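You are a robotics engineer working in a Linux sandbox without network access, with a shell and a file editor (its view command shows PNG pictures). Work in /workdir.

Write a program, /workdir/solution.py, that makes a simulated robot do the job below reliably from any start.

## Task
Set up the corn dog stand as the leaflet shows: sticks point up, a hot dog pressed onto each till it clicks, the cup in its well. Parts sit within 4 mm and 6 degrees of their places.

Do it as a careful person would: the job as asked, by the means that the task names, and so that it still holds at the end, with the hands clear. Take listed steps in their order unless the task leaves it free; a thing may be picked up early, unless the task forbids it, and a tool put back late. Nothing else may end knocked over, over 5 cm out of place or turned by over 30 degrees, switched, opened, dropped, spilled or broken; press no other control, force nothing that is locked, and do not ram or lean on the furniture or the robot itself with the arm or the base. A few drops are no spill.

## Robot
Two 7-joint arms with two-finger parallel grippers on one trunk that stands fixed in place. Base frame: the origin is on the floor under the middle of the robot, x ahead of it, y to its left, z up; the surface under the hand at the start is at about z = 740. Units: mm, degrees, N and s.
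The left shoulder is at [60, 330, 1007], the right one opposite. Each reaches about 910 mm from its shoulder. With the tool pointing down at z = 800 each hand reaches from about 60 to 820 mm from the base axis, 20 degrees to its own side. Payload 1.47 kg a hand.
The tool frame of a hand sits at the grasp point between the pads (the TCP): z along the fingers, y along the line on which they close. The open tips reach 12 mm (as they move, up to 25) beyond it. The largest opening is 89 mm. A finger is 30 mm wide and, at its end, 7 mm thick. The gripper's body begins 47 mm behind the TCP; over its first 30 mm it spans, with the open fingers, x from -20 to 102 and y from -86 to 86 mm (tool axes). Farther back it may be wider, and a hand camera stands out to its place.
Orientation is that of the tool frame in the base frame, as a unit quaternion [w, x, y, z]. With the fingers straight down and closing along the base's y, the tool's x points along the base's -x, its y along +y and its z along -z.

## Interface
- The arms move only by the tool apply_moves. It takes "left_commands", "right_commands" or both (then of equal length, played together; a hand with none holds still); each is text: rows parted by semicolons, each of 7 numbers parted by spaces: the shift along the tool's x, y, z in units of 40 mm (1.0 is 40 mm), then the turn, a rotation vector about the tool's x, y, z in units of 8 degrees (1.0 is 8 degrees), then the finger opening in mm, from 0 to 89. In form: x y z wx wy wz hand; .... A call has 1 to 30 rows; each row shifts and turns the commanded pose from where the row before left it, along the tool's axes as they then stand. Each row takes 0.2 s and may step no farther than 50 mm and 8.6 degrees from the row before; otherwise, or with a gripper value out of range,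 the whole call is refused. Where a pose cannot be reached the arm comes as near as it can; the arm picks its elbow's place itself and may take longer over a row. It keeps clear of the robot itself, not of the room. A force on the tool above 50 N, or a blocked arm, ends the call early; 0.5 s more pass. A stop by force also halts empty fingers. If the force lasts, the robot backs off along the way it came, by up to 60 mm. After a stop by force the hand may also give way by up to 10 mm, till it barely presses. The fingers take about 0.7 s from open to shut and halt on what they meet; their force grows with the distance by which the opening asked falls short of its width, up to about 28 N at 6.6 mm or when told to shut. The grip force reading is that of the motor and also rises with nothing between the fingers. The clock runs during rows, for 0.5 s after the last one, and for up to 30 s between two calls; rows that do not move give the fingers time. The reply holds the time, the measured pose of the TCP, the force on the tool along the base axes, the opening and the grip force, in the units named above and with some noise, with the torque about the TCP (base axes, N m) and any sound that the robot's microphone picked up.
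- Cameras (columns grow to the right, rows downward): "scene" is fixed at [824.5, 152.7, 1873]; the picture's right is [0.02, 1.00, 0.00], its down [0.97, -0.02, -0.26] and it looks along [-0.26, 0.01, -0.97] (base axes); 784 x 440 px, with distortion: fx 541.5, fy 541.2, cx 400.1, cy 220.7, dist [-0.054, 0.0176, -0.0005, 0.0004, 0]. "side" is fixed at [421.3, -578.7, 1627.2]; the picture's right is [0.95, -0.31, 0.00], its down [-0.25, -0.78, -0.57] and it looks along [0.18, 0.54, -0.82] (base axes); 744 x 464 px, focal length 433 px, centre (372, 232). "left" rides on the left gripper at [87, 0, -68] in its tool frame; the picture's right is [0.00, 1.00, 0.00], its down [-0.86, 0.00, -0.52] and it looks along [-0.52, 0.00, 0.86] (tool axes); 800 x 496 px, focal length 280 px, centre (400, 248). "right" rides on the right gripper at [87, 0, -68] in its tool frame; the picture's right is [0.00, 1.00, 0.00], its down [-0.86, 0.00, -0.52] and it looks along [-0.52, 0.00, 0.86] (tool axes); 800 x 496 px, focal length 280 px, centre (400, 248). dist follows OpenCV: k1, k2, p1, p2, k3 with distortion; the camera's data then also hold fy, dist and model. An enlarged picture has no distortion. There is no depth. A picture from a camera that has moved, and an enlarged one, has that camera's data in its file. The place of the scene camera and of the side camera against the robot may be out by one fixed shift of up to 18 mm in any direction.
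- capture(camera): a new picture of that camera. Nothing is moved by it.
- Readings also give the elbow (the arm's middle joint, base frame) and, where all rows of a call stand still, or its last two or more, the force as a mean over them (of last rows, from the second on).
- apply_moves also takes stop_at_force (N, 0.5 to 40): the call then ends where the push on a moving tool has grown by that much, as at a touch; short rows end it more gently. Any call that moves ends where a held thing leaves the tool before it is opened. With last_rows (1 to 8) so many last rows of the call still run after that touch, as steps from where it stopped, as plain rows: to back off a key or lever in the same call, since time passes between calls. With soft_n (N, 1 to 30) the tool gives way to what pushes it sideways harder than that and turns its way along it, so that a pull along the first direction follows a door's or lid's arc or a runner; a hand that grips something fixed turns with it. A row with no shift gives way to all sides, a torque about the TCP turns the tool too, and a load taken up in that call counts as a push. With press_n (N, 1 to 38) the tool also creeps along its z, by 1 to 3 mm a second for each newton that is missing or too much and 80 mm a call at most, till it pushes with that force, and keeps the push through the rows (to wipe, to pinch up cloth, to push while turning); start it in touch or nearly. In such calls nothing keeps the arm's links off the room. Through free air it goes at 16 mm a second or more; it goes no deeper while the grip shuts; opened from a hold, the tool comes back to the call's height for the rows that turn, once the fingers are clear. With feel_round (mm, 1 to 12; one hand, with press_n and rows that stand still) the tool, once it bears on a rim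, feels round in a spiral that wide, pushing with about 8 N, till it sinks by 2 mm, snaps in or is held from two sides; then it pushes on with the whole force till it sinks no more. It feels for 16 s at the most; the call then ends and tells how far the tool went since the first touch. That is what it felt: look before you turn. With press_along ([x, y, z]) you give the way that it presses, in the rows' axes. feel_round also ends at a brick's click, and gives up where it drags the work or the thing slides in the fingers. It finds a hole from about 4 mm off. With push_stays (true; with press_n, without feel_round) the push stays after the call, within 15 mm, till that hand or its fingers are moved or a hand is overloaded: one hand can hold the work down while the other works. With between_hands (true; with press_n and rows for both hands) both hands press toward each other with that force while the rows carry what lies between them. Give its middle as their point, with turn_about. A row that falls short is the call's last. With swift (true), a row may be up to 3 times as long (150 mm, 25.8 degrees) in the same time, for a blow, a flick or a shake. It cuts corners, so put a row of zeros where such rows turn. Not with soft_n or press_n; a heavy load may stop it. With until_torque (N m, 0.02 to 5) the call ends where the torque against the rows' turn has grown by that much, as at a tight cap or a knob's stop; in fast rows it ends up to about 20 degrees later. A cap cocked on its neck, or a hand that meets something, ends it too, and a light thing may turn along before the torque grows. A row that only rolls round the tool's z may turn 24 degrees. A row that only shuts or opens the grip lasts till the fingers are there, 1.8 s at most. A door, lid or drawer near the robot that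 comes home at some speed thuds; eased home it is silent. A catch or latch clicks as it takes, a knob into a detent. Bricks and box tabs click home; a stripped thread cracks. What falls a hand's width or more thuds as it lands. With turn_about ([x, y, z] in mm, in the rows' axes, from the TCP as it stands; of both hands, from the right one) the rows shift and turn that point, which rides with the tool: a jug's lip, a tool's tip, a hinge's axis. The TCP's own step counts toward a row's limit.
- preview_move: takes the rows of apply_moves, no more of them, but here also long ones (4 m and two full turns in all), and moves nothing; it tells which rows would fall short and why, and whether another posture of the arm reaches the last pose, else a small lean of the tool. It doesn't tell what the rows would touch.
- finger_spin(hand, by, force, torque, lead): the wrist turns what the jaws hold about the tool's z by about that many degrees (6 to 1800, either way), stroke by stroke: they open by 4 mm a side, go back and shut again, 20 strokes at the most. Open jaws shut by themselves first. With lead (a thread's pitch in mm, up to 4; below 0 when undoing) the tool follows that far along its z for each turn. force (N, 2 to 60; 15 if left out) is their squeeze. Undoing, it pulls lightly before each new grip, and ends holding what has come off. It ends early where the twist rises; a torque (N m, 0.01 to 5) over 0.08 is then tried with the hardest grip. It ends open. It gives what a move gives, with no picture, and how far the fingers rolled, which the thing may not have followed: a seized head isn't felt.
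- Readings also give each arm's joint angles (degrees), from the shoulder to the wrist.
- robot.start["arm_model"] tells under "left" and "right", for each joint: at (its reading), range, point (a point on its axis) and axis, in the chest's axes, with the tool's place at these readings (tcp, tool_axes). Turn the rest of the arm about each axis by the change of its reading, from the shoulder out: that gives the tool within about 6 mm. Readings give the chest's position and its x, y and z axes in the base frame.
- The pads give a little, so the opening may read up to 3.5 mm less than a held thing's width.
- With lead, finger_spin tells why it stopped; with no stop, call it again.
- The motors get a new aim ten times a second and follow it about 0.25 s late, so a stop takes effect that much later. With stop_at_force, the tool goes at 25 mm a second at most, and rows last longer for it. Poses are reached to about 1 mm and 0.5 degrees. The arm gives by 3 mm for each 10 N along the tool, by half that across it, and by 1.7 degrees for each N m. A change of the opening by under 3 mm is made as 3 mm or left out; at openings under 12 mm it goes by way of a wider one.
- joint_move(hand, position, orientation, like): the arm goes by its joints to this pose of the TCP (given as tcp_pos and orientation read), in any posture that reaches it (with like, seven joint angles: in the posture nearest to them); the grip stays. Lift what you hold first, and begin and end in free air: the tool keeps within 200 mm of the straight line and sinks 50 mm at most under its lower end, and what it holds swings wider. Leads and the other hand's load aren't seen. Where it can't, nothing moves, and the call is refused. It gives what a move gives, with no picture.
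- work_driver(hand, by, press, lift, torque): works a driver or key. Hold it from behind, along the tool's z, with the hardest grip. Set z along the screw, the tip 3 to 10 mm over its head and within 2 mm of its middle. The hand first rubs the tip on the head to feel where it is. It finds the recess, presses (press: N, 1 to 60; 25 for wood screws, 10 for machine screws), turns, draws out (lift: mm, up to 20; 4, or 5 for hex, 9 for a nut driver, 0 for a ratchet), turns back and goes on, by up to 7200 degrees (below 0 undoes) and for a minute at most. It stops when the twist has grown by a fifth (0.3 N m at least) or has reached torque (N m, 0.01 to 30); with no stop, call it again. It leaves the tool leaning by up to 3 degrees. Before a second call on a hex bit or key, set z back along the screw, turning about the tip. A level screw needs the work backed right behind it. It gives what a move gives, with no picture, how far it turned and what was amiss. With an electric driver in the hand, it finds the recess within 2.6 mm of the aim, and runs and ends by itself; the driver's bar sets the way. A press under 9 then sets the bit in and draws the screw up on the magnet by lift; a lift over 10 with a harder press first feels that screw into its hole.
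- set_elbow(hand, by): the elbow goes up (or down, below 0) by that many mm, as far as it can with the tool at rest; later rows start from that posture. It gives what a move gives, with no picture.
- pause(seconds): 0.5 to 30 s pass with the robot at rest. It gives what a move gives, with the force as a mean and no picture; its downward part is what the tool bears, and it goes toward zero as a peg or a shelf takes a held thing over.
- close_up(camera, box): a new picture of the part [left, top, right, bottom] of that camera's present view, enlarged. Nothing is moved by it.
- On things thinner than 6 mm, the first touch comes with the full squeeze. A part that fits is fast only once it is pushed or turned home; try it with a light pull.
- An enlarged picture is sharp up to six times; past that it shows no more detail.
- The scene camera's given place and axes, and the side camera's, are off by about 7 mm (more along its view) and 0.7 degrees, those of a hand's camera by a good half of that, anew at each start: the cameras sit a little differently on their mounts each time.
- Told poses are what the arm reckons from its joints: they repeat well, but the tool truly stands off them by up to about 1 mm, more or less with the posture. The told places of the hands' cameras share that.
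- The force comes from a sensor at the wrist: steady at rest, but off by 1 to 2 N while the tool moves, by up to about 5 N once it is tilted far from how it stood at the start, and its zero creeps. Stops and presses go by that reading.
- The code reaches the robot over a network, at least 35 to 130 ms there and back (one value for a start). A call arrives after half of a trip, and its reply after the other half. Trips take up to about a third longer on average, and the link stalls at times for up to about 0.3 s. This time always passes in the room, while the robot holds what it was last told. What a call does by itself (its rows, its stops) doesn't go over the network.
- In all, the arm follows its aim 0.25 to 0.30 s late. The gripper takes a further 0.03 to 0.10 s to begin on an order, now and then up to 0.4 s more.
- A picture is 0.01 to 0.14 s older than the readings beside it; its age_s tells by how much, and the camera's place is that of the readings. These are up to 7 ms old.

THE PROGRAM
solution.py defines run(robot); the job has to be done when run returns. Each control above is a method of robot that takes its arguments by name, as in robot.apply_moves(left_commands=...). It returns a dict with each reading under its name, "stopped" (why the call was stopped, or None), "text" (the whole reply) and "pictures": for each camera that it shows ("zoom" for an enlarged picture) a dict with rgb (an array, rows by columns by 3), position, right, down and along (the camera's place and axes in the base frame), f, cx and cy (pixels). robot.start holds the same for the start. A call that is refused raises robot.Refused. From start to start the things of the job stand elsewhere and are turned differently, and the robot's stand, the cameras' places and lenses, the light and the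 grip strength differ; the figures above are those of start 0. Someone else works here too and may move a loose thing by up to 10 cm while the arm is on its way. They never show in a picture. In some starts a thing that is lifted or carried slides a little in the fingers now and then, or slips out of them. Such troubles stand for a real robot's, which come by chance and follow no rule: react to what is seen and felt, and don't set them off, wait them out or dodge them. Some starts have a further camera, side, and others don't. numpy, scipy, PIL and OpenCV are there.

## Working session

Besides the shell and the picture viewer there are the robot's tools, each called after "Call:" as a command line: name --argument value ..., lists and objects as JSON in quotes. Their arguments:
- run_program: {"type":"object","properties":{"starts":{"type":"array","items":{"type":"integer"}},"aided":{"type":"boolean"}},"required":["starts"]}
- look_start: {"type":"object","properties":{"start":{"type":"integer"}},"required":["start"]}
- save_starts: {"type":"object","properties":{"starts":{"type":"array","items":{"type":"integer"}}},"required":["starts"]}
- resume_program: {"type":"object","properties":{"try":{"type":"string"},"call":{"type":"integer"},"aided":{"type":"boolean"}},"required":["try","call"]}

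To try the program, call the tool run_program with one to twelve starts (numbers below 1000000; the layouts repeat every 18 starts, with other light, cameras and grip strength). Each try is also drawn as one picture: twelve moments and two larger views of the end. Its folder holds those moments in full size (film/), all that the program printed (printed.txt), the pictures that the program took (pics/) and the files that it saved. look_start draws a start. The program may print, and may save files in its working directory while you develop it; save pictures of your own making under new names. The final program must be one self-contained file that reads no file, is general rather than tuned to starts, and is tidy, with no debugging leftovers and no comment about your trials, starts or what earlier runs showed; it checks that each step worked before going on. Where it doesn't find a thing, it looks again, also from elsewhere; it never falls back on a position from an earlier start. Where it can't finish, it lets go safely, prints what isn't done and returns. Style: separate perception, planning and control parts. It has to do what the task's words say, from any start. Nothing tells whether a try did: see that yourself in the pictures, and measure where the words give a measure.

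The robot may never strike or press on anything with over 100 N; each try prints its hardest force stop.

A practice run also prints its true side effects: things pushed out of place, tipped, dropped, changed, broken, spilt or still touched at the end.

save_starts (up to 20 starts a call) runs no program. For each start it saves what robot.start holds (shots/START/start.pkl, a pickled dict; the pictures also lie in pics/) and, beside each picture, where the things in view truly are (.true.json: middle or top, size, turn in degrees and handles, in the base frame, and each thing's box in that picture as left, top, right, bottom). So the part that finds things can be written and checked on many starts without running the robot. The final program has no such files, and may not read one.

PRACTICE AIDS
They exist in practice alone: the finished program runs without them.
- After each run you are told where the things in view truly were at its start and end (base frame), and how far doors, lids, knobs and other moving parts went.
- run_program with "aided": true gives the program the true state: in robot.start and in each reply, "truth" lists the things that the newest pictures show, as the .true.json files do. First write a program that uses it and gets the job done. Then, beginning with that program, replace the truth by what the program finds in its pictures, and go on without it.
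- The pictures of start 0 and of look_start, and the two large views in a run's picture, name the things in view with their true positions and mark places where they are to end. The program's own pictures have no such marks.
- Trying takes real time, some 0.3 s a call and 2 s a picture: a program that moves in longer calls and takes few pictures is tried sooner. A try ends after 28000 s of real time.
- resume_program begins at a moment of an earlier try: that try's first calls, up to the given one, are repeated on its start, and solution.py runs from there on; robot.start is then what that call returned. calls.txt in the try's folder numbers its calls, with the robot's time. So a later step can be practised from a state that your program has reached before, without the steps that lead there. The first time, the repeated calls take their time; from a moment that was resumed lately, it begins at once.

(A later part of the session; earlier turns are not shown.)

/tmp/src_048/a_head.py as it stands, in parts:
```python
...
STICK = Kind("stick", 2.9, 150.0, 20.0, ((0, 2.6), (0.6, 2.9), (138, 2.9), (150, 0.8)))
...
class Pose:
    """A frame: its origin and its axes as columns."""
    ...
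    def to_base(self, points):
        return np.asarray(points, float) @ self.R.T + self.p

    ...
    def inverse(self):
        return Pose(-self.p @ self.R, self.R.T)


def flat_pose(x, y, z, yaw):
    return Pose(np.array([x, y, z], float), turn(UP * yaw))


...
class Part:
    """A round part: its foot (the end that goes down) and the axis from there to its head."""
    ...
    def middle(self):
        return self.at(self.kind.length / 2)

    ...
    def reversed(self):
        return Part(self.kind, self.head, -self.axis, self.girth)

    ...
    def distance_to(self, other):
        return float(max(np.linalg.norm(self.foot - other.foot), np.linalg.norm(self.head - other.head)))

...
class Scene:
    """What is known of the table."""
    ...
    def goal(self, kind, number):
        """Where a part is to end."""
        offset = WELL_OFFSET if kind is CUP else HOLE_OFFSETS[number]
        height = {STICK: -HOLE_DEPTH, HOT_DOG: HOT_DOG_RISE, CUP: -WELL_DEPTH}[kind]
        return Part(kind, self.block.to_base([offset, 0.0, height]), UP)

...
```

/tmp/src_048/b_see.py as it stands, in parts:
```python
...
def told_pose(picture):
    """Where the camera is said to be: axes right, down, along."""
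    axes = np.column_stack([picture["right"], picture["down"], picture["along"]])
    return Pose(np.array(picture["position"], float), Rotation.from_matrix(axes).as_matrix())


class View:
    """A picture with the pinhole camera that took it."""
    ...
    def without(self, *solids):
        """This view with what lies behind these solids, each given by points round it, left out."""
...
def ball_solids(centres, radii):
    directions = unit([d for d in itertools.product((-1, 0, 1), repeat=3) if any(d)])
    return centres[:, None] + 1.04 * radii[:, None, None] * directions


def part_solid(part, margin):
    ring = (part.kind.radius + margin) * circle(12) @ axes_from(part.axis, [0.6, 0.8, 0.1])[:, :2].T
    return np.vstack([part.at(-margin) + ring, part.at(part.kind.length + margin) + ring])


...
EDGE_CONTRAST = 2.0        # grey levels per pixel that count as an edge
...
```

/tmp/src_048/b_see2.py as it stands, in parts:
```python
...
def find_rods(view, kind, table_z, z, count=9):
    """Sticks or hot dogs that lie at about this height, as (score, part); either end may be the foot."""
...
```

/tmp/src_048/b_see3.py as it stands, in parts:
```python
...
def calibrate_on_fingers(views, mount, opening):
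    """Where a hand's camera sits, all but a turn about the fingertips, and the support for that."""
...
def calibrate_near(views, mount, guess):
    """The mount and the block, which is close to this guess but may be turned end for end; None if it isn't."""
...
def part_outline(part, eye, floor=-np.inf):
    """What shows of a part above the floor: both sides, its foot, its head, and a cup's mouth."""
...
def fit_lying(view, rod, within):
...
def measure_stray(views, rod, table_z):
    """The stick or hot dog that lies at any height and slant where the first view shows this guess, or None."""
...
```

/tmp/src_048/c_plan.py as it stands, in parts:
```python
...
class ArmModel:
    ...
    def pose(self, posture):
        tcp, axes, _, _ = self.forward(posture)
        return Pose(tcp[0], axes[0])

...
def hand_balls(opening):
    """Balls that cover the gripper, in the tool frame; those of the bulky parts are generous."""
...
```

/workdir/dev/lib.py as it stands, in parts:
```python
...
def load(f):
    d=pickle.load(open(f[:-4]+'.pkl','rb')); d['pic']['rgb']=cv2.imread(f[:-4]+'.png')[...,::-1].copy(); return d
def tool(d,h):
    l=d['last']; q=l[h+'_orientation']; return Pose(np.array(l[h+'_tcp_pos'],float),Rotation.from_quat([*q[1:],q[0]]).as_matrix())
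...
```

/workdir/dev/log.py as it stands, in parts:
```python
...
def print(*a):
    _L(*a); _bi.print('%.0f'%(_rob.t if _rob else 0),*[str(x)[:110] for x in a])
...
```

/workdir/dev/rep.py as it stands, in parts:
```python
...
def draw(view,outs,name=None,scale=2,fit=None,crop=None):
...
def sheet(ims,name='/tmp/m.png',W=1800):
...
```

View /tmp/m.png

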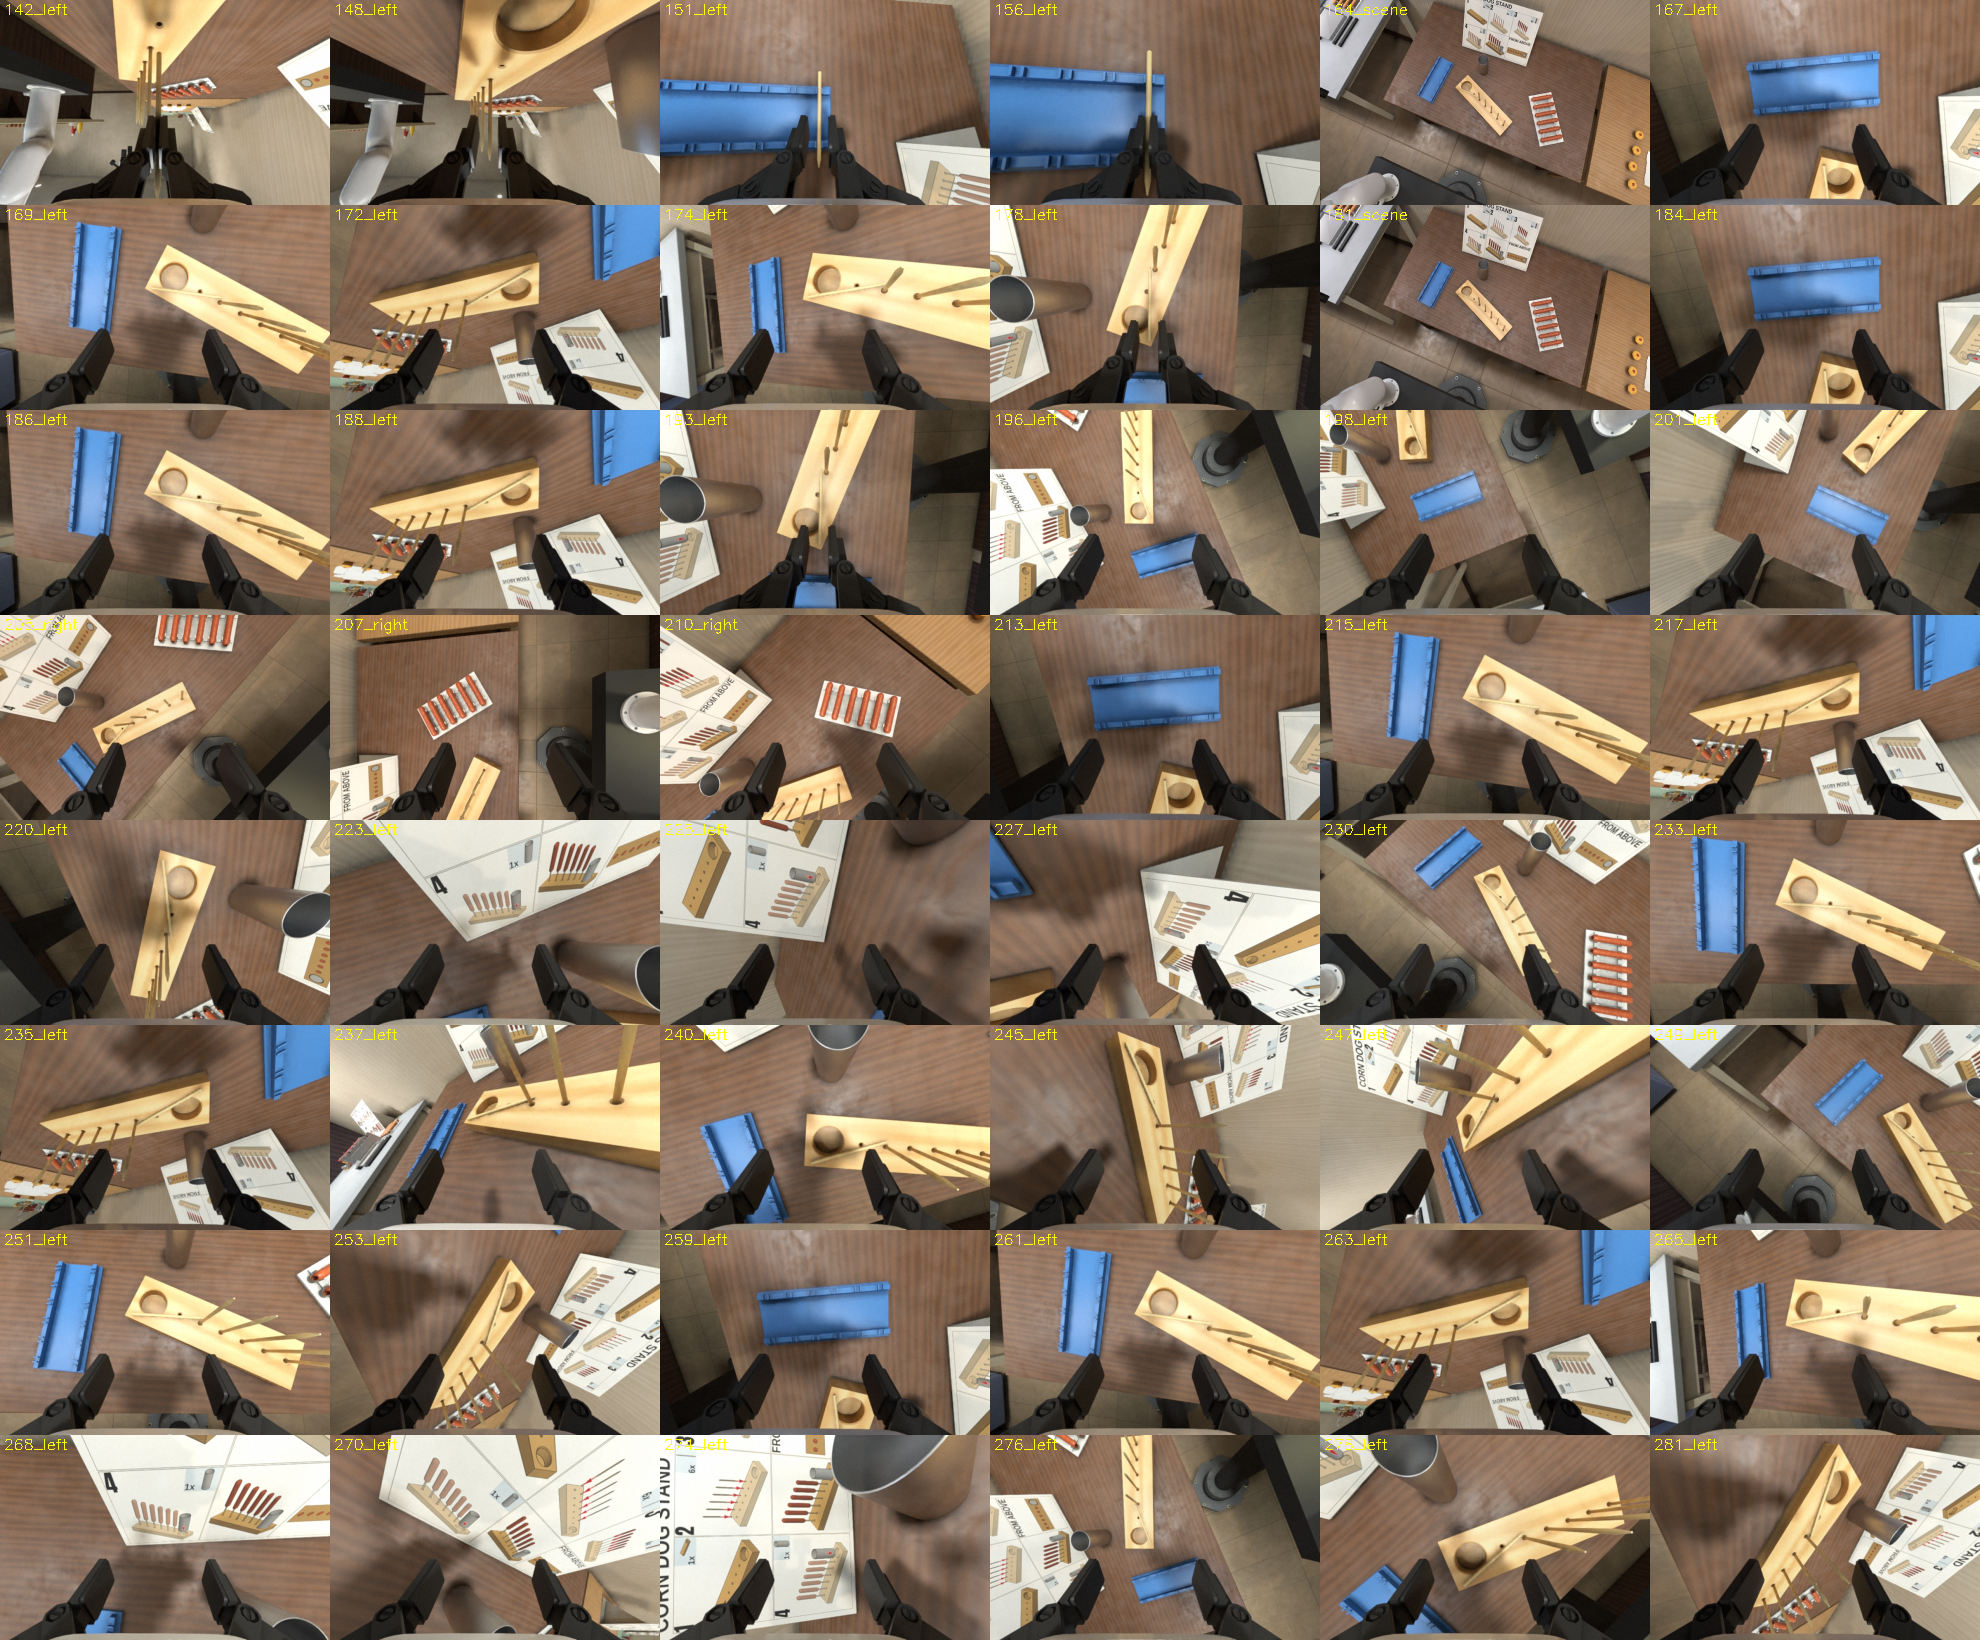

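```bash
cd /workdir; sed -n 99,321p src/b_see3.py; grep -n "class Cameras" -A40 src/e_control.py; sed -n 1,100p src/b_see.py
```

```text
class PartFitter:
    """Fits a part to views by six values: shifts across it, sideways and along it, turns about the
    first two of these ways (at the pivot, a distance from its foot), and a change of its girth."""

    def __init__(self, views, part, pivot=None, across=(0.3, 0.1, 1.0), floor=-np.inf):
        self.views, self.part, self.floor = views, part, floor
        pivot = part.kind.length / 2 if pivot is None else pivot
        self.frame = Pose(part.at(pivot), axes_from(part.axis, across))

    def part_at(self, values):
        part = self.part.moved(self.frame @ nudge([*values[:5], 0.0]) @ self.frame.inverse())
        return Part(part.kind, part.foot, part.axis, part.girth + values[5])

    def outline_at(self, values, view):
        outline = part_outline(self.part_at(values), view.pose.p, self.floor)
        off_axis = np.linalg.norm(np.cross(view.pose.p - self.part.foot, self.part.axis))
        if self.part.kind is CUP and off_axis < 2.0 * CUP.radius:      # it is looked into
            outline.shown[:MOUTH.start] = False
        return outline

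    def fit(self, spread, reaches, starts=(None,)):
        """The part and its fit; of several starts, the one that ends best."""
        fit = max((fit_outline(self.views, self.outline_at, spread, reaches, start) for start in starts),
                  key=Fit.merit)
        return self.part_at(fit.values), fit

    def likeliest(self, guesses, count, reach=3.0):
        return likeliest(self.views, self.outline_at, guesses, count, reach)


def guesses_round(centres, **steps):
    """All ways of adding the steps, given by the names of a part's six values, to the centres."""
    names = ("across", "sideways", "along", "swing", "tilt", "girth")
    grid = np.array(list(itertools.product(*(steps.get(name, [0.0]) for name in names))))
    return [np.asarray(centre) + offset for centre in centres for offset in grid]


def fitter_in_hand(views, part, tool):
    """A fitter for a part that may have slid along the pads and turned between them."""
    return PartFitter(views, part, (tool.p - part.foot) @ part.axis, np.cross(tool.R[:, 1], part.axis))


def check_in_hand(view, part, tool):
    """The held part as the hand's own camera shows it, and whether it sits where it was thought to."""
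    fitter, spread = fitter_in_hand([view], part, tool), np.array([0.5, 0.5, 1.5, 0.004, 0.004, 0.04])
    centred = fitter.fit(spread * [0.01, 1, 0.01, 1, 0.01, 1], (4, 2))[1].values
    starts = fitter.likeliest(guesses_round([centred], along=np.arange(-6.0, 6.1, 0.75)), 2, 1.5)
    found, fit = fitter.fit(spread, (2, 2), starts)
    moved = np.abs(view.project([found.foot, found.head]) - view.project([part.foot, part.head]))[:, 1].max()
    most_moved, on_sides, on_ends = (9.0, 0.75, 0.45) if part.kind is CUP else (2.5, 0.6, 0.6)     # its rim is faint
    return found, moved < most_moved and fit.support(SIDES) > on_sides and fit.support(ENDS) > on_ends


def measure_in_hand(own_view, side_view, part, tool):
    """The held part after it has slid or turned, or None."""
    both = fitter_in_hand([own_view, side_view], part, tool)
    starts = fitter_in_hand([side_view], part, tool).likeliest(
        guesses_round([np.zeros(6)], across=np.arange(-7.5, 7.6, 1.5), tilt=np.radians(np.arange(-44, 45, 2))), 5)
    starts = both.likeliest(guesses_round(starts, along=np.arange(-46.0, 46.1, 2.0)), 6)
    found, fit = both.fit([4.0, 1.0, 15.0, 0.005, 0.4, 0.05], (4, 3, 2, 2), starts)
    return found if fit.support() > 0.55 else None


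def fit_lying(view, rod, within):
    fitter = PartFitter([view], rod, across=UP)
    starts = fitter.likeliest(guesses_round([np.zeros(6)], sideways=np.arange(-3.0, 3.1, 1.5),
                                            swing=np.radians([-2, 0, 2])), 2)
    starts = [fitter.fit([0.3, 3.0, 0.01, 0.03, 0.003, 0.03], (4, 2), starts)[1].values]
    starts = fitter.likeliest(guesses_round(starts, along=np.arange(-within, within + 0.1, 1.0)), 3, 2.0)
    return fitter.fit([ARM_ERROR, 3.0, within, 0.03, 0.003, 0.03], (3, 2, 2), starts)


def measure_lying(view, rod, within, either_way=False):
    """The part that lies at this guess's height and within so many mm of it, or None."""
    found, fit = max((fit_lying(view, guess, within) for guess in [rod] + [rod.reversed()] * either_way),
                     key=lambda pair: pair[1].merit())
    return found if fit.support(SIDES) > 0.7 and fit.support(ENDS) > 0.45 else None


def colour_evidence(view, image, kind, middles, axes):
    """For each of many rods, how well the image is bright on it and dark beside it and beyond its ends."""
    half, flank = kind.length / 2, kind.radius + 3.5
    stations = np.linspace(7.0 - half, half - 7.0, 10)
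    template = np.vstack([lattice(stations, np.array([-0.5, 0.5]) * kind.radius), lattice(stations, (-flank, flank)),
                          lattice((-half - 10.0, -half - 4.0, half + 4.0, half + 10.0), [0.0])])
    weights = np.repeat([1.0 / 20, -0.5 / 20, -0.4 / 4], [20, 20, 4])
    sideways = unit(np.cross(axes, middles - view.pose.p))
    points = middles[:, None] + template[:, :1] * axes[:, None] + template[:, 1:] * sideways[:, None]
    return sample(np.where(view.open, image, np.float32(0.3)), view.project(points)) @ weights


def likeliest_rod(views, images, rod, floor, **steps):
    """Of the rods so many steps off this one, that which the images show best, and its least evidence.

    Steps across go along the first view's line of sight.
    """
    kind, sight = rod.kind, views[0].pose.p - rod.middle
    frame = axes_from(rod.axis, sight)
    guesses = np.array(guesses_round([np.zeros(6)], **steps))
    middles = rod.middle + guesses[:, :3] @ [unit(sight), frame[:, 1], rod.axis]
    axes = Rotation.from_rotvec(guesses[:, 3:] @ frame.T).apply(rod.axis)
    evidence = np.array([colour_evidence(view, image, kind, middles, axes) for view, image in zip(views, images)])
    buried = middles[:, 2] - np.abs(axes[:, 2]) * kind.length / 2 < floor
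    best = (evidence.sum(0) - buried).argmax()
    return Part.about(kind, middles[best], axes[best]), evidence[:, best].min()


def measure_stray(views, rod, table_z):
    """The stick or hot dog that lies at any height and slant where the first view shows this guess, or None."""
    images = [cv2.GaussianBlur(rod_likeness(view, rod.kind, table_z), (0, 0), 0.8) for view in views]
    rod, _ = likeliest_rod(views, images, rod, table_z - 2.0, across=np.arange(-40.0, 71.0, 2.0),
                           along=np.arange(-25.0, 26.0, 5.0), tilt=np.radians(np.arange(-50, 51, 2)))
    rod, evidence = likeliest_rod(views, images, rod, table_z - 2.0, across=np.arange(-3.0, 3.1),
                                  sideways=np.arange(-2.0, 2.1), along=np.arange(-6.0, 6.1, 2.0),
                                  swing=np.radians(np.arange(-2, 3)), tilt=np.radians(np.arange(-3, 4)))
    fits = []
    for guess in (rod, rod.reversed()):
        fitter = PartFitter(views, guess, across=UP)
        starts = fitter.likeliest(guesses_round([np.zeros(6)], along=np.arange(-20.0, 20.1, 2.0)), 3)
        fits.append(fitter.fit([2.0, 2.0, 12.0, 0.02, 0.03, 0.03], (3, 2, 2), starts))
    found, fit = max(fits, key=lambda pair: pair[1].merit())
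    return found if evidence + fit.support(SIDES) > 1.05 and fit.support(ENDS) > 0.45 else None


def measure_on_end(views, hot_dog, table_z):
    """The hot dog that stands on end near this guess, on the table or on something else; or None."""
    images = [likeness(view, RED, table_z) for view in views]
    hot_dog, evidence = likeliest_rod(views, images, hot_dog, table_z - 2.0, across=np.arange(-75.0, 76.0, 3.0),
                                      sideways=np.arange(-45.0, 46.0, 3.0), along=np.arange(-60.0, 101.0, 4.0))
    fitter, steps = PartFitter(views, hot_dog), np.arange(-3.0, 3.1, 1.5)
    starts = fitter.likeliest(guesses_round([np.zeros(6)], across=steps, sideways=steps, along=4.0 * steps), 4)
    found, fit = fitter.fit([3.0, 3.0, 8.0, 0.002, 0.002, 0.03], (4, 3, 2, 2), starts)
    return found if evidence + fit.support(SIDES) > 1.05 and fit.support(ENDS) > 0.45 else None


def foot_evidence(view, rod):
    """Above 1 if the rod's foot is plainly its blunt or bored end, below -1 if its head is."""
    if rod.kind is STICK:
        return (fit_lying(view, rod, 12.0)[1].merit() - fit_lying(view, rod.reversed(), 12.0)[1].merit()) / 12
    if rod.kind is CUP:
        return mouth_evidence(view, rod) - mouth_evidence(view, rod.reversed())
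    return bore_evidence(view, rod) - bore_evidence(view, rod.reversed())


def spokes_toward(eye, hub, axis):
    """Directions across the axis, on the side of the eye."""
    angles = np.radians(np.arange(-60, 61, 15))
    return np.column_stack([np.cos(angles), np.sin(angles)]) @ axes_from(axis, eye - hub)[:, :2].T


def mouth_evidence(view, cup):
    """Above 1 if the cup's head is far darker than the wall beside it, below 0 if it is in view and isn't."""
    spokes = spokes_toward(view.pose.p, cup.head, cup.axis)
    wall, inside = cup.at(CUP.length - 6.0) + CUP.radius * spokes, cup.head + 20.0 * spokes
    seen = view.sees(wall) & view.sees(inside)
    if unit(view.pose.p - cup.head) @ cup.axis < 0.2 or seen.sum() < 4:
        return 0.0
    light, dark = (np.log(sample(view.rgb, view.project(points[seen])).mean(1) + 8.0) for points in (wall, inside))
    return float(2.0 * (np.median(light - dark) - 0.7))


def bore_evidence(view, hot_dog):
    """Above 1 if the foot shows the sharp rim of a dark bore, a little below 0 if it is in view and smooth."""
    spokes = spokes_toward(view.pose.p, hot_dog.foot, hot_dog.axis)
    points = hot_dog.foot + spokes[:, None] * np.arange(0.0, 12.1, 0.5)[:, None]
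    if unit(view.pose.p - hot_dog.foot) @ hot_dog.axis > -0.45 or not view.sees(points.reshape(-1, 3)).all():
        return 0.0
    shades = np.log(sample(view.rgb[..., 0], view.project(points)) + 8.0)
    rises = shades[:, 5:] - shades[:, :-5]
    rim = np.median(rises[:, 4:16].max(1) - np.median(rises, 1))
    return float(np.clip((rim - 0.11) / 0.08, -0.6, 2.0))


def measure_standing(views, part, block):
    """The stick, or the hot dog on it, that leans a little about its hole; None if it isn't there."""
    top = block.p[2]
    fitter = PartFitter(views, part, top - HOLE_DEPTH / 2 - part.foot[2], level(views[0].pose.R[:, 2]), top + 1)
    leans = np.linspace(-0.045, 0.045, 7)
    starts = fitter.likeliest(guesses_round([np.zeros(6)], swing=leans, tilt=leans), 3)
    found, fit = fitter.fit([0.5, 0.5, 0.3 if part.kind is STICK else 1.0, 0.025, 0.025, 0.03], (4, 3, 2, 2), starts)
    return found if fit.support(SIDES) > 0.58 and fit.support(ENDS, unseen=1.0) > 0.4 else None


def measure_upright(views, part, within, floor=-np.inf):
    """The cup or hot dog that stands upright within so many mm of this guess, or None."""
    fitter, steps = PartFitter(views, part, floor=floor), np.arange(-within, within + 0.1, 2.5)
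    starts = fitter.likeliest(guesses_round([np.zeros(6)], across=steps, sideways=steps), 3)
    found, fit = fitter.fit([within, within, 0.5, 0.002, 0.002, 0.001], (4, 3, 2, 2), starts)
    plain = min(fit.support(MOUTH, unseen=1.0), fit.support(SIDES, unseen=1.0)) > 0.55
    return found if plain and fit.matched.sum() >= 30 else None


def fit_fallen_cup(view, cup):
    """The cup that lies level about where this guess does, either way round, and its fit."""
    fitter = PartFitter([view], cup if (view.pose.p - cup.middle) @ cup.axis > 0 else cup.reversed(), across=UP)
    starts = fitter.likeliest(guesses_round([np.zeros(6)], sideways=np.arange(-12.0, 12.1, 3.0),
                                            swing=np.radians(np.arange(-15, 16, 3))), 8)
    starts = [fitter.fit([12.0, 10.0, 0.01, 0.2, 0.1, 0.001], (5, 2), [start])[1].values for start in starts]
    starts = [fitter.likeliest(guesses_round([start], along=np.arange(-36.0, 36.1, 3.0)), 1)[0] for start in starts]
    return fitter.fit([12.0, 10.0, 30.0, 0.2, 0.1, 0.001], (3, 2, 2), starts)


def fills_outline(view, image, cup):
    """Is the image mostly bright where the view shows this cup?"""
    body = lattice(np.linspace(10.0, CUP.length - 10.0, 12), (-12.0, 0.0, 12.0))
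    body = cup.at(body[:, 0]) + body[:, 1:] * unit(np.cross(cup.axis, view.pose.p - cup.middle))
    return np.median(sample(image * view.open, view.project(body))) > 0.3


def measure_fallen_cup(views, cup, table_z):
    """The cup that lies at any height and slant where the first view shows this guess, or None."""
    sight = unit(views[0].pose.p - cup.middle)
    cup, _ = max((fit_fallen_cup(views[0], Part(CUP, cup.foot + rise * sight, cup.axis)) for rise in (0.0, 18.0, 36.0)),
                 key=lambda pair: pair[1].merit())
    cup = cup if (views[-1].pose.p - cup.middle) @ cup.axis > 0 else cup.reversed()
    fitter = PartFitter(views, cup, across=sight)
    starts = fitter.likeliest(guesses_round([np.zeros(6)], across=np.arange(-30.0, 31.0, 3.0),
                                            tilt=np.radians(np.arange(-36, 37, 3))), 8)
    starts = [fitter.likeliest(guesses_round([start], along=np.arange(-24.0, 24.1, 3.0)), 1)[0] for start in starts]
    cup, fit = fitter.fit([20.0, 4.0, 20.0, 0.05, 0.3, 0.001], (5, 3, 2, 2), starts)
    plain = ((fit.matched.sum(1) > np.maximum(0.65 * fit.seen.sum(1), 35)).all() and fit.support(ENDS) > 0.5
             and min(cup.foot[2], cup.head[2]) > table_z + CUP.radius / 2)
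    return cup if plain and all(fills_outline(view, likeness(view, GREY, table_z), cup) for view in views) else None
113:class Cameras:
114-    """Takes pictures, with the robot's own parts left out of them."""
115-
116-    def __init__(self, robot, arms):
117-        self.robot, self.arms = robot, arms
118-        pictures = robot.start["pictures"]
119-        self.fixed = {name: told_pose(pictures[name]) for name in ("scene", "side") if name in pictures}
120-        self.mounts = {hand: arms.pose(hand).inverse() @ told_pose(pictures[hand]) for hand in HANDS}
121-        self.calibrated = set()
122-
123-    def look(self, camera):
124-        picture = self.arms.note(self.robot.capture(camera=camera))["pictures"][camera]
125-        pose = self.fixed.get(camera) or self.arms.pose(camera) @ self.mounts[camera]
126-        solids = []
127-        for hand in HANDS:
128-            centres, radii = hand_balls(self.arms.width(hand))
129-            margin = 0.5 if camera == hand and hand in self.calibrated else 5.0
130-            solids += list(ball_solids(self.arms.pose(hand).to_base(centres), radii + margin))
131-            if camera != hand:
132-                links, radii = self.arms.models[hand].link_balls(self.arms.posture(hand))
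133-                solids += list(ball_solids(links[0], radii))
134-        return View(picture, pose).without(*solids)

# ======================================================================================
# Perception: pictures, outlines fitted to their edges, and the search for things
# ======================================================================================

def told_pose(picture):
    """Where the camera is said to be: axes right, down, along."""
    axes = np.column_stack([picture["right"], picture["down"], picture["along"]])
    return Pose(np.array(picture["position"], float), Rotation.from_matrix(axes).as_matrix())


class View:
    """A picture with the pinhole camera that took it."""

    def __init__(self, picture, pose):
        self.pose = pose
        self.focal = np.array([picture["f"], picture.get("fy", picture["f"])], float)
        self.centre = np.array([picture["cx"], picture["cy"]], float) - 0.5
        rgb = np.ascontiguousarray(picture["rgb"])
        if np.any(picture.get("dist", 0)):
            lens = np.diag([*self.focal, 1.0])
            lens[:2, 2] = self.centre
            rgb = cv2.undistort(rgb, lens, np.array(picture["dist"], float))
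        self.rgb = rgb.astype(np.float32)
        self.open = np.zeros(rgb.shape[:2], np.float32)     # 1 where nothing of the robot is in the way
        self.open[3:-3, 3:-3] = 1.0
        self.blockers = ()

    def project(self, points):
        local = self.pose.to_local(points)
        return self.centre + self.focal * local[..., :2] / np.maximum(local[..., 2:], 1e-3)

    def sees(self, points):
        seen = sample(self.open, self.project(points)) > 0.99
        for part in self.blockers:
            seen &= ~part.hides(self.pose.p, points)
        return seen

    def posed(self, pose):
        """This view, as taken from that pose."""
        view = copy.copy(self)
        view.pose = pose
        return view

    def among(self, parts):
        """This view, with these parts hiding what lies behind them."""
        view = copy.copy(self)
        view.blockers = parts
        return view

    def without(self, *solids):
        """This view with what lies behind these solids, each given by points round it, left out."""
        view = copy.copy(self)
        view.open = self.open.copy()
        for points in solids:
            if self.pose.to_local(points)[:, 2].min() > 2.0:
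                hull = cv2.convexHull(np.rint(self.project(points).clip(-1e4, 1e4)).astype(np.int32))
                cv2.fillConvexPoly(view.open, hull, 0.0)
        return view


def ball_solids(centres, radii):
    directions = unit([d for d in itertools.product((-1, 0, 1), repeat=3) if any(d)])
    return centres[:, None] + 1.04 * radii[:, None, None] * directions


def part_solid(part, margin):
    ring = (part.kind.radius + margin) * circle(12) @ axes_from(part.axis, [0.6, 0.8, 0.1])[:, :2].T
    return np.vstack([part.at(-margin) + ring, part.at(part.kind.length + margin) + ring])


def box_solid(pose, size):
    return pose.to_base(np.array(list(itertools.product((-0.5, 0.5), repeat=3))) * size)


def leaflet_solid(leaflet, margin):
    return box_solid(leaflet_face(leaflet), [1.0, LEAFLET_WIDTH + 2 * margin, LEAFLET_SLANT + 2 * margin])


def sample(image, pixels):
    """Bilinear values of an image at pixels of any shape; 0 outside it."""
    flat = np.asarray(pixels, np.float32).reshape(-1, 2).clip(-1e4, 1e4)
    count = len(flat)
    grid = np.resize(flat, (count // 4096 + 1, min(count + 1, 4096), 2))
    values = cv2.remap(image, grid, None, cv2.INTER_LINEAR)
    return values.reshape(-1, *image.shape[2:])[:count].reshape(np.shape(pixels)[:-1] + image.shape[2:])


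def circle(count):
    angles = np.linspace(0.0, 2 * np.pi, count, endpoint=False)
    return np.column_stack([np.cos(angles), np.sin(angles)])


# ---- outlines: what the edges of a thing look like from an eye ------------------------

@dataclass
class Outline:
    """Points on visible edges, the edges' directions there, and which of the points show."""
    points: np.ndarray
    tangents: np.ndarray
```

```bash
cd /workdir; python - <<'E'
import cv2,numpy as np
ims=[cv2.resize(cv2.imread(f'/workdir/runs/048_start1023/pics/{n}_left.png')[60:360,280:520],None,fx=2,fy=2,interpolation=cv2.INTER_CUBIC) for n in (178,193,434,452)]
cv2.imwrite('/tmp/m.png',np.hstack(ims))
E
```

```text
(no output)
```

View /tmp/m.png

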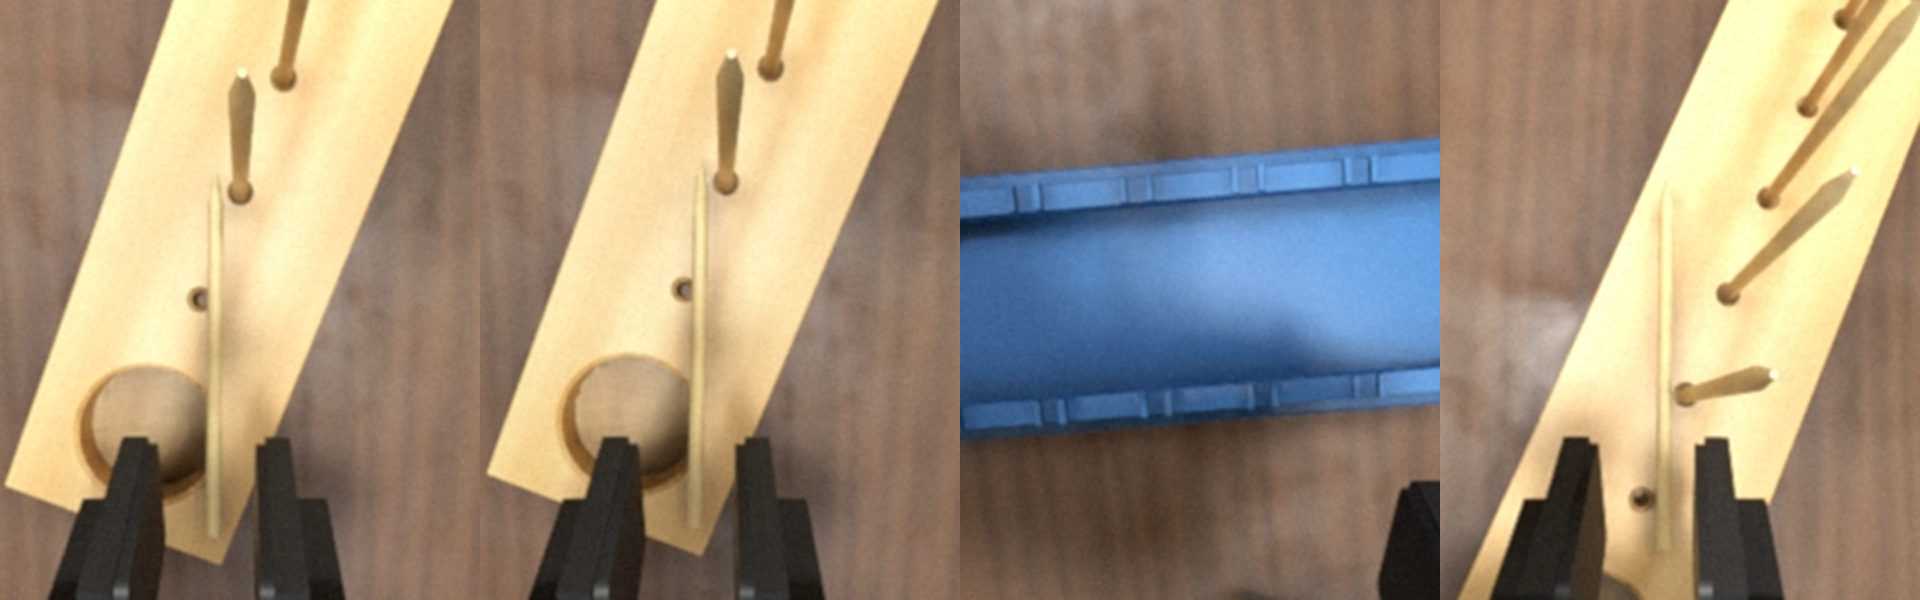

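Call:
save_starts --starts '[1023]'

```text
shots/1023: start.pkl, pics/000_scene.true.json, pics/000_right.true.json, pics/000_left.true.json, pics/000_side.true.json
```

```bash
cd /workdir; cat > /tmp/r1.py <<'E'
exec(open('/workdir/dev/rep.py').read())
RUN='runs/048_start1023/pics'
st=pickle.load(open('shots/1023/start.pkl','rb'))
w,x,y,z=st['left_orientation']; tool0=Pose(np.array(st['left_tcp_pos'],float),Rotation.from_quat([x,y,z,w]).as_matrix())
told=tool0.inverse()@told_pose(st['pictures']['left'])
def pic(n):
    d=json.load(open(f'{RUN}/{n:03d}_left.json')); d['rgb']=cv2.imread(f'{RUN}/{n:03d}_left.png')[...,::-1].copy(); return d
def view(n,mount,width=89):
    d=pic(n); tool=told_pose(d)@told.inverse(); c,r=hand_balls(width)
    return View(d,tool@mount).without(*ball_solids(tool.to_base(c),r+0.5))
B=flat_pose(616,3,776,np.radians(66))
try: mount,B=[Pose(*v) for v in pickle.load(open('/tmp/m1023.pkl','rb'))]
except Exception:
    vs=[view(n,told) for n in (32,35,37,39)]
    m,sup=calibrate_on_fingers(vs,told,88.8); vs=[view(n,m) for n in (32,35,37,39)]
    mount,B=calibrate_near(vs,m,B); print(sup,mount.p,B.p); pickle.dump([(mount.p,mount.R),(B.p,B.R)],open('/tmp/m1023.pkl','wb'))
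sc=Scene(); sc.block=B
for n in range(5): sc.stand[STICK,n]=sc.goal(STICK,n)
E
cat > /tmp/r2.py <<'E'
exec(open('/tmp/r1.py').read())
print(EDGE_CONTRAST)
ims=[]
for top,side,hov in ((169,172,178),(186,188,193),(440,443,452)):
    v=[view(top,mount),view(side,mount)]
    v=[x.without(*(part_solid(p,2.0) for p in sc.stand.values())) for x in v]
    g=find_rods(v[0],STICK,740,758); print([(round(s,2),r.middle) for s,r in g[:3]])
    r=g[0][1]; ray=r.middle-v[0].pose.p; r=Part(STICK,r.foot+ray*(779-r.middle[2])/ray[2],r.axis)
    p=measure_stray(v,r,740); print('stray',p and (p.middle,p.axis*57))
    if not p: continue
    h=view(hov,mount,19.5)
    for q in (p,p.reversed()):
        f,fit=fit_lying(h,q,5.0); print(hov,f.middle,f.axis*57,fit.matched[0][:74].sum(),fit.seen[0][:74].sum(),fit.matched[0][74:85].sum(),fit.matched[0][85:].sum(),fit.seen[0][74:].sum(),f.distance_to(q))
        ims.append(draw(h,[part_outline(f,h.pose.p)],scale=3,fit=fit.matched[0],crop=[350,120,430,350]))
sheet(ims)
E
OMP_NUM_THREADS=1 python /tmp/r2.py
```

```text
0.9730392156862745 [ 84.7   6.9 -67.9] [616.2   3.1 776. ]
2.0
[(0.68, array([642.,  96., 758.])), (0.21, array([708., 160., 758.])), (0.19, array([616.,   0., 758.]))]
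stray (array([639.7, 108.1, 830.5]), array([ -2.6, -54.5, -16.6]))
178 [639.2 106.2 829.9] [ -2.1 -54.5 -16.6] 37 74 0 11 22 2.1794140739623495
178 [639.9 111.9 831.8] [ 2.6 54.5 16.6] 42 74 5 10 22 4.013186497686008
[(0.64, array([642.,  96., 758.])), (0.22, array([678., 174., 758.])), (0.2, array([ 526., -174.,  758.]))]
stray (array([642.7, 113.5, 830. ]), array([ -4.2, -54.7, -15.4]))
193 [640.3 114.3 830.4] [ -2.8 -54.8 -15.4] 38 74 11 11 22 4.496860627006669
193 [640.6 115.3 830.3] [ 1.8 54.9 15.4] 39 74 6 9 22 5.6764829441472955
[(0.4, array([634.,  26., 758.])), (0.35, array([974., 232., 758.])), (0.29, array([ 536., -168.,  758.]))]
stray (array([641.2,  18.9, 805.4]), array([ -4.2, -53.5, -19.2]))
452 [639.8  11.1 802.8] [ -4.2 -53.5 -19.1] 62 74 9 11 22 8.32599650708633
452 [639.9  14.2 803.8] [ 3.9 53.5 19.1] 64 74 2 5 22 5.214940573446901
```

View /tmp/m.png

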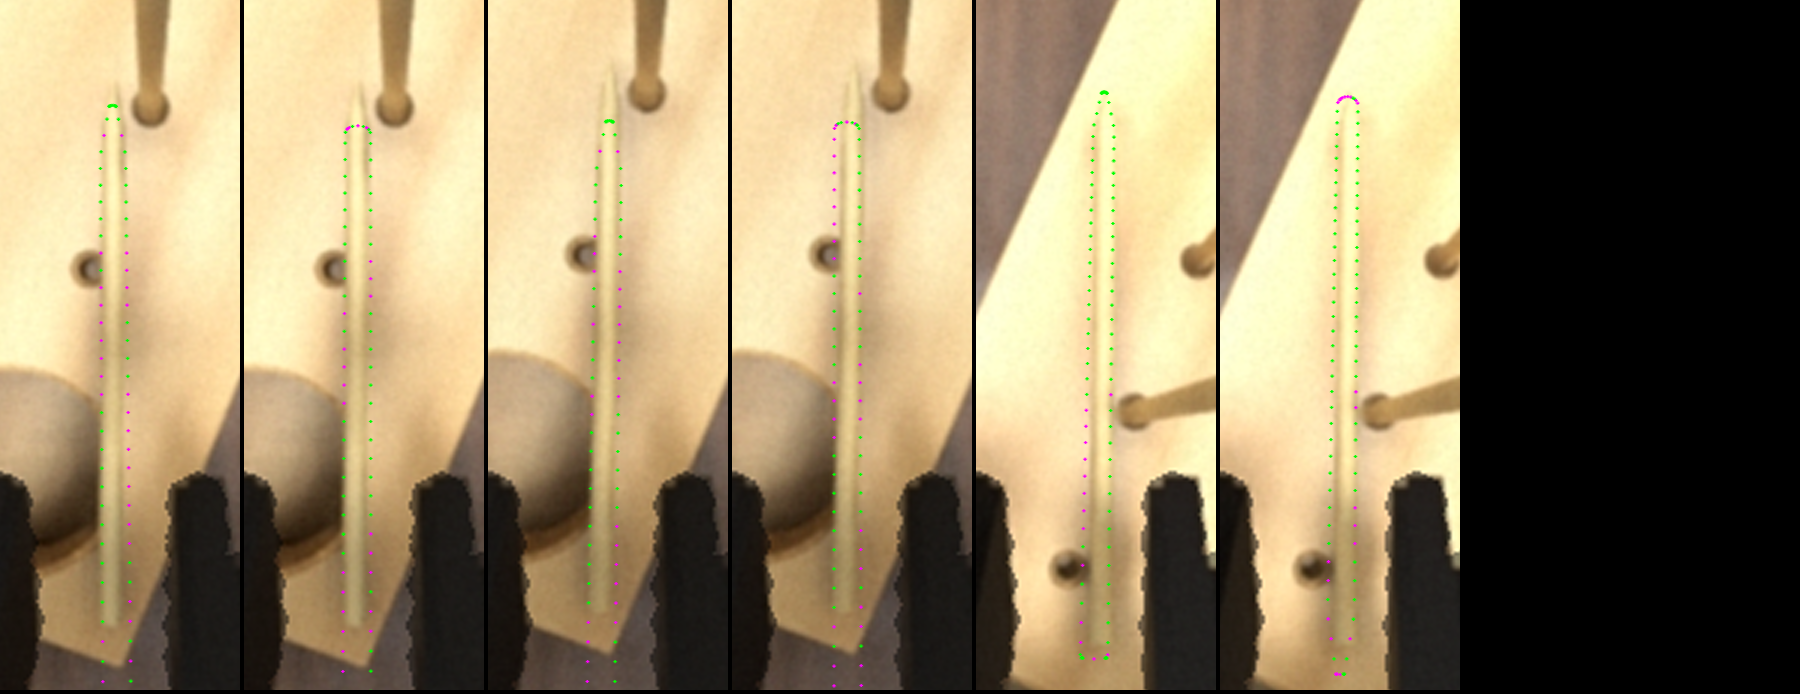

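```bash
cd /workdir; grep -n "class Scene" -A110 src/a_head.py; grep -n "def likeness" -B12 -A30 src/b_see2.py;  grep -n "def find_rods" -A36 src/b_see2.py
```

```text
221:class Scene:
222-    """What is known of the table."""
223-    table_z: float = NOMINAL_TABLE_Z
224-    block: Pose = None                             # middle of the top face, x toward the well
225-    trays: dict = field(default_factory=dict)      # Tray -> Pose on the table, x along the rails
226-    leaflet: Pose = None                           # middle of its front foot, x toward its back
227-    loose: list = field(default_factory=list)      # the parts that lie or stand about
228-    stand: dict = field(default_factory=dict)      # (kind, number of a place) -> the part that stands there
229-    doubt: float = 0.0                             # how far off all of these places may be
230-
231-    def goal(self, kind, number):
232-        """Where a part is to end."""
233-        offset = WELL_OFFSET if kind is CUP else HOLE_OFFSETS[number]
234-        height = {STICK: -HOLE_DEPTH, HOT_DOG: HOT_DOG_RISE, CUP: -WELL_DEPTH}[kind]
235-        return Part(kind, self.block.to_base([offset, 0.0, height]), UP)
236-
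237-    def offset(self, kind, number):
238-        """How far the middle of a part in the stand is beside where it is to be."""
239-        return level(self.stand[kind, number].middle - self.goal(kind, number).middle)
240-
241-    def vacant(self, kind):
242-        return [number for number in PLACES[kind] if (kind, number) not in self.stand]
243-
244-    def loose_of(self, kind):
245-        return [part for part in self.loose if part.kind is kind]
246-
247-    def set_loose(self, kind, parts):
248-        self.loose = [part for part in self.loose if part.kind is not kind] + parts
249-
250-    def parts(self):
251-        return [*self.loose, *self.stand.values()]
252-
253-    def on_block(self, point):
254-        return lies_within(self.block, BLOCK_SIZE[:2], point)
255-
256-    def tray_under(self, point):
257-        for tray, pose in self.trays.items():
258-            if lies_within(pose, (tray.length, tray.width), point):
259-                return tray
260-        return None
261-
262-    def resting_height(self, kind, point):
263-        """How high the axis of a part is likely to be that lies at this place."""
264-        tray = self.tray_under(point)
265-        if tray and tray is TRAY_OF.get(kind):
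266-            return self.table_z + tray.part_height
267-        return self.table_z + kind.radius + (tray.rail_top if tray else BLOCK_SIZE[2] * self.on_block(point))
268-
269-    def laid_to_rest(self, rod, eye):
270-        """A rod that seems to lie level on what is under it, put just there; it looks the same from the eye."""
271-        heights = [self.resting_height(rod.kind, rod.middle), self.table_z + rod.kind.radius]
272-        heights += [heights[1] + tray.plate for tray in [self.tray_under(rod.middle)] if tray]
273-        height = min(heights, key=lambda height: abs(height - rod.middle[2] + 2.0))
274-        if abs(rod.middle[2] - height) > 7.0 or abs(rod.axis[2]) > 0.06:
275-            return rod
276-        foot, head = (end + (eye - end) * (height - end[2]) / (eye[2] - end[2]) for end in (rod.foot, rod.head))
277-        return Part.about(rod.kind, (foot + head) / 2, unit(head - foot))
278-
279-    def notches(self, kind):
280-        """Rods of this kind as they would lie in the notches of their tray."""
281-        tray = TRAY_OF[kind]
282-        pose = self.trays[tray]
283-        return [Part.about(kind, pose.to_base([offset, 0.0, tray.part_height]), pose.R[:, 1])
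284-                for offset in NOTCH_OFFSETS]
285-
286-    def in_notch(self, part):
287-        if part.kind not in TRAY_OF:
288-            return False
289-        ends = self.trays[TRAY_OF[part.kind]].to_local([part.foot, part.head])
290-        return abs(ends[:, 1].mean()) < 30.0 and np.abs(ends[:, :1] - NOTCH_OFFSETS).max(0).min() < 9.0
291-
292-    def move_block(self, pose):
293-        """Note that the block, with all that stands in it, is at this pose."""
294-        self.stand = {place: part.moved(pose @ self.block.inverse()) for place, part in self.stand.items()}
295-        self.block = pose
296-
297-    def move_tray(self, tray, pose):
298-        """Note that the tray, with all that lies on it, is at this pose."""
299-        if tray in self.trays:
300-            motion = pose @ self.trays[tray].inverse()
301-            self.loose = [part.moved(motion) if self.tray_under(part.middle) is tray else part
302-                          for part in self.loose]
303-        self.trays[tray] = pose
27-
28-def unclipped(rgb, tint, is_light):
29-    """The picture, with what its overexposed channels would read if the pixel had this tint."""
30-    _, red, blue = tint
31-    expected = np.exp(np.float32([red / 2, -red / 2, blue]))
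32-    clipped, scales = rgb > 228.0, (rgb + np.float32(8.0)) / expected
33-    scale = np.where(clipped, 0.0, scales).sum(2) / np.maximum((~clipped).sum(2), 1)
34-    if is_light:      # only light things are ever overexposed in all channels
35-        scale = np.where(clipped.all(2), scales.max(2), scale)
36-    return np.where(clipped, np.maximum(rgb, scale[..., None] * expected - 8.0), rgb).astype(np.float32)
37-
38-
39:def likeness(view, colour, table_z):
40-    """For each pixel, how well it has this colour: 0 to 1."""
41-    rgb = cv2.GaussianBlur(view.rgb, (0, 0), 0.6)
42-    table = at_height(TABLE_GRID[70:280:4, 100:-100:4].reshape(-1, 2), table_z)
43-    table = table[view.sees(table)]
44-    table_rgb = sample(rgb, view.project(table)) if len(table) else rgb.reshape(-1, 3)
45-    tint = np.median(tints_of(table_rgb[None])[0], 0) + np.float32(colour[0])
46-    off = ((tints_of(unclipped(rgb, tint, colour[0][0] > 0.5)) - tint) / np.float32(colour[1])) ** 2
47-    return np.exp(-(off * off).sum(2))
48-
49-
50-def standing_out(view, width):
51-    """For each pixel, how plainly it belongs to something narrower than so many pixels: 0 to 1."""
52-    ground = cv2.medianBlur(view.rgb.astype(np.uint8), 2 * int(np.clip(1.5 * width, 3, 30)) + 1)
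53-    off = (tints_of(cv2.GaussianBlur(view.rgb, (0, 0), 0.8)) - tints_of(ground)) / np.float32([0.16, 0.045, 0.09])
54-    return 1.0 - np.exp(-(off * off).sum(2))
55-
56-
57-def rod_likeness(view, kind, table_z):
58-    """For each pixel, how much it looks like a stick, which may lie on wood, or like a hot dog: 0 to 1."""
59-    if kind is HOT_DOG:
60-        return likeness(view, RED, table_z)
61-    width = 2 * kind.radius * view.focal[0] / max(view.pose.p[2] - table_z - 20.0, 50.0)
62-    return likeness(view, PALE_WOOD, table_z) * standing_out(view, width)
63-
64-
65-class TopView:
66-    """A picture of one value per pixel, laid onto a level plane over the table."""
67-
68-    BORDER = 150        # cells; templates reach no farther
69-
165:def find_rods(view, kind, table_z, z, count=9):
166-    """Sticks or hot dogs that lie at about this height, as (score, part); either end may be the foot."""
167-    top = TopView(view, rod_likeness(view, kind, table_z), z)
168-    half, flank = kind.length / 2, kind.radius + 5.0
169-    stretches = [np.linspace(6 - half, -4, 7), np.linspace(4, half - 6, 7)]
170-    beyond = np.array([-14.0, -7.0, 7.0, 14.0]) + [-half, -half, half, half]
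171-    core = (-0.6 * kind.radius, 0.6 * kind.radius) if kind is HOT_DOG else (0.0,)
172-
173-    def ridge(xs, yaw):
174-        flanks = [top.mean(lattice(xs, [y]), yaw) for y in (-flank, flank)]
175-        return top.mean(lattice(xs, core), yaw) - np.maximum(*flanks)
176-
177-    def score_at(yaw):
178-        return np.minimum(*(ridge(xs, yaw) for xs in stretches)) - 0.6 * ridge(beyond, yaw).clip(0)
179-
180-    peaks = best_places(score_at, np.radians(np.arange(0, 180, 2)), count, (half, kind.radius + 7.0))
181-    return [(score, Part.about(kind, np.array([x, y, z]), heading(yaw)))
182-            for score, x, y, yaw in peaks if score > 0.15]
183-
184-
185-def find_upright_hot_dogs(view, table_z):
186-    """Where a hot dog may stand on end, the likeliest place first."""
187-    red = likeness(view, RED, table_z)
188-    scores = np.min([TopView(view, red, table_z + height).mean(5.0 * circle(6)) for height in (25.0, 65.0, 105.0)], 0)
189-    return [Part(HOT_DOG, np.array([x, y, table_z]), UP)
190-            for score, x, y, _ in best_places(lambda _: scores, [0.0], 2) if score > 0.4]
191-
192-
193-def find_cups(view, table_z):
194-    """Where the standing cup may be, the likeliest place first: its mouth is a grey disc with a sharp rim."""
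195-    grey = likeness(view, GREY, table_z)
196-    dark_grey = grey * (1 - likeness(view, WHITE, table_z))
197-    plain, dark = (TopView(view, image, table_z + CUP.length) for image in (grey, dark_grey))
198-    disc = np.vstack([radius * circle(count) for radius, count in ((8, 4), (17, 10), (25, 16))])
199-    scores = (0.5 * plain.mean(disc) + 0.5 * dark.mean(25 * circle(24))
200-              - 0.7 * dark.mean(37 * circle(24)) - 0.3 * plain.mean(37 * circle(24)))
201-    found = []
```

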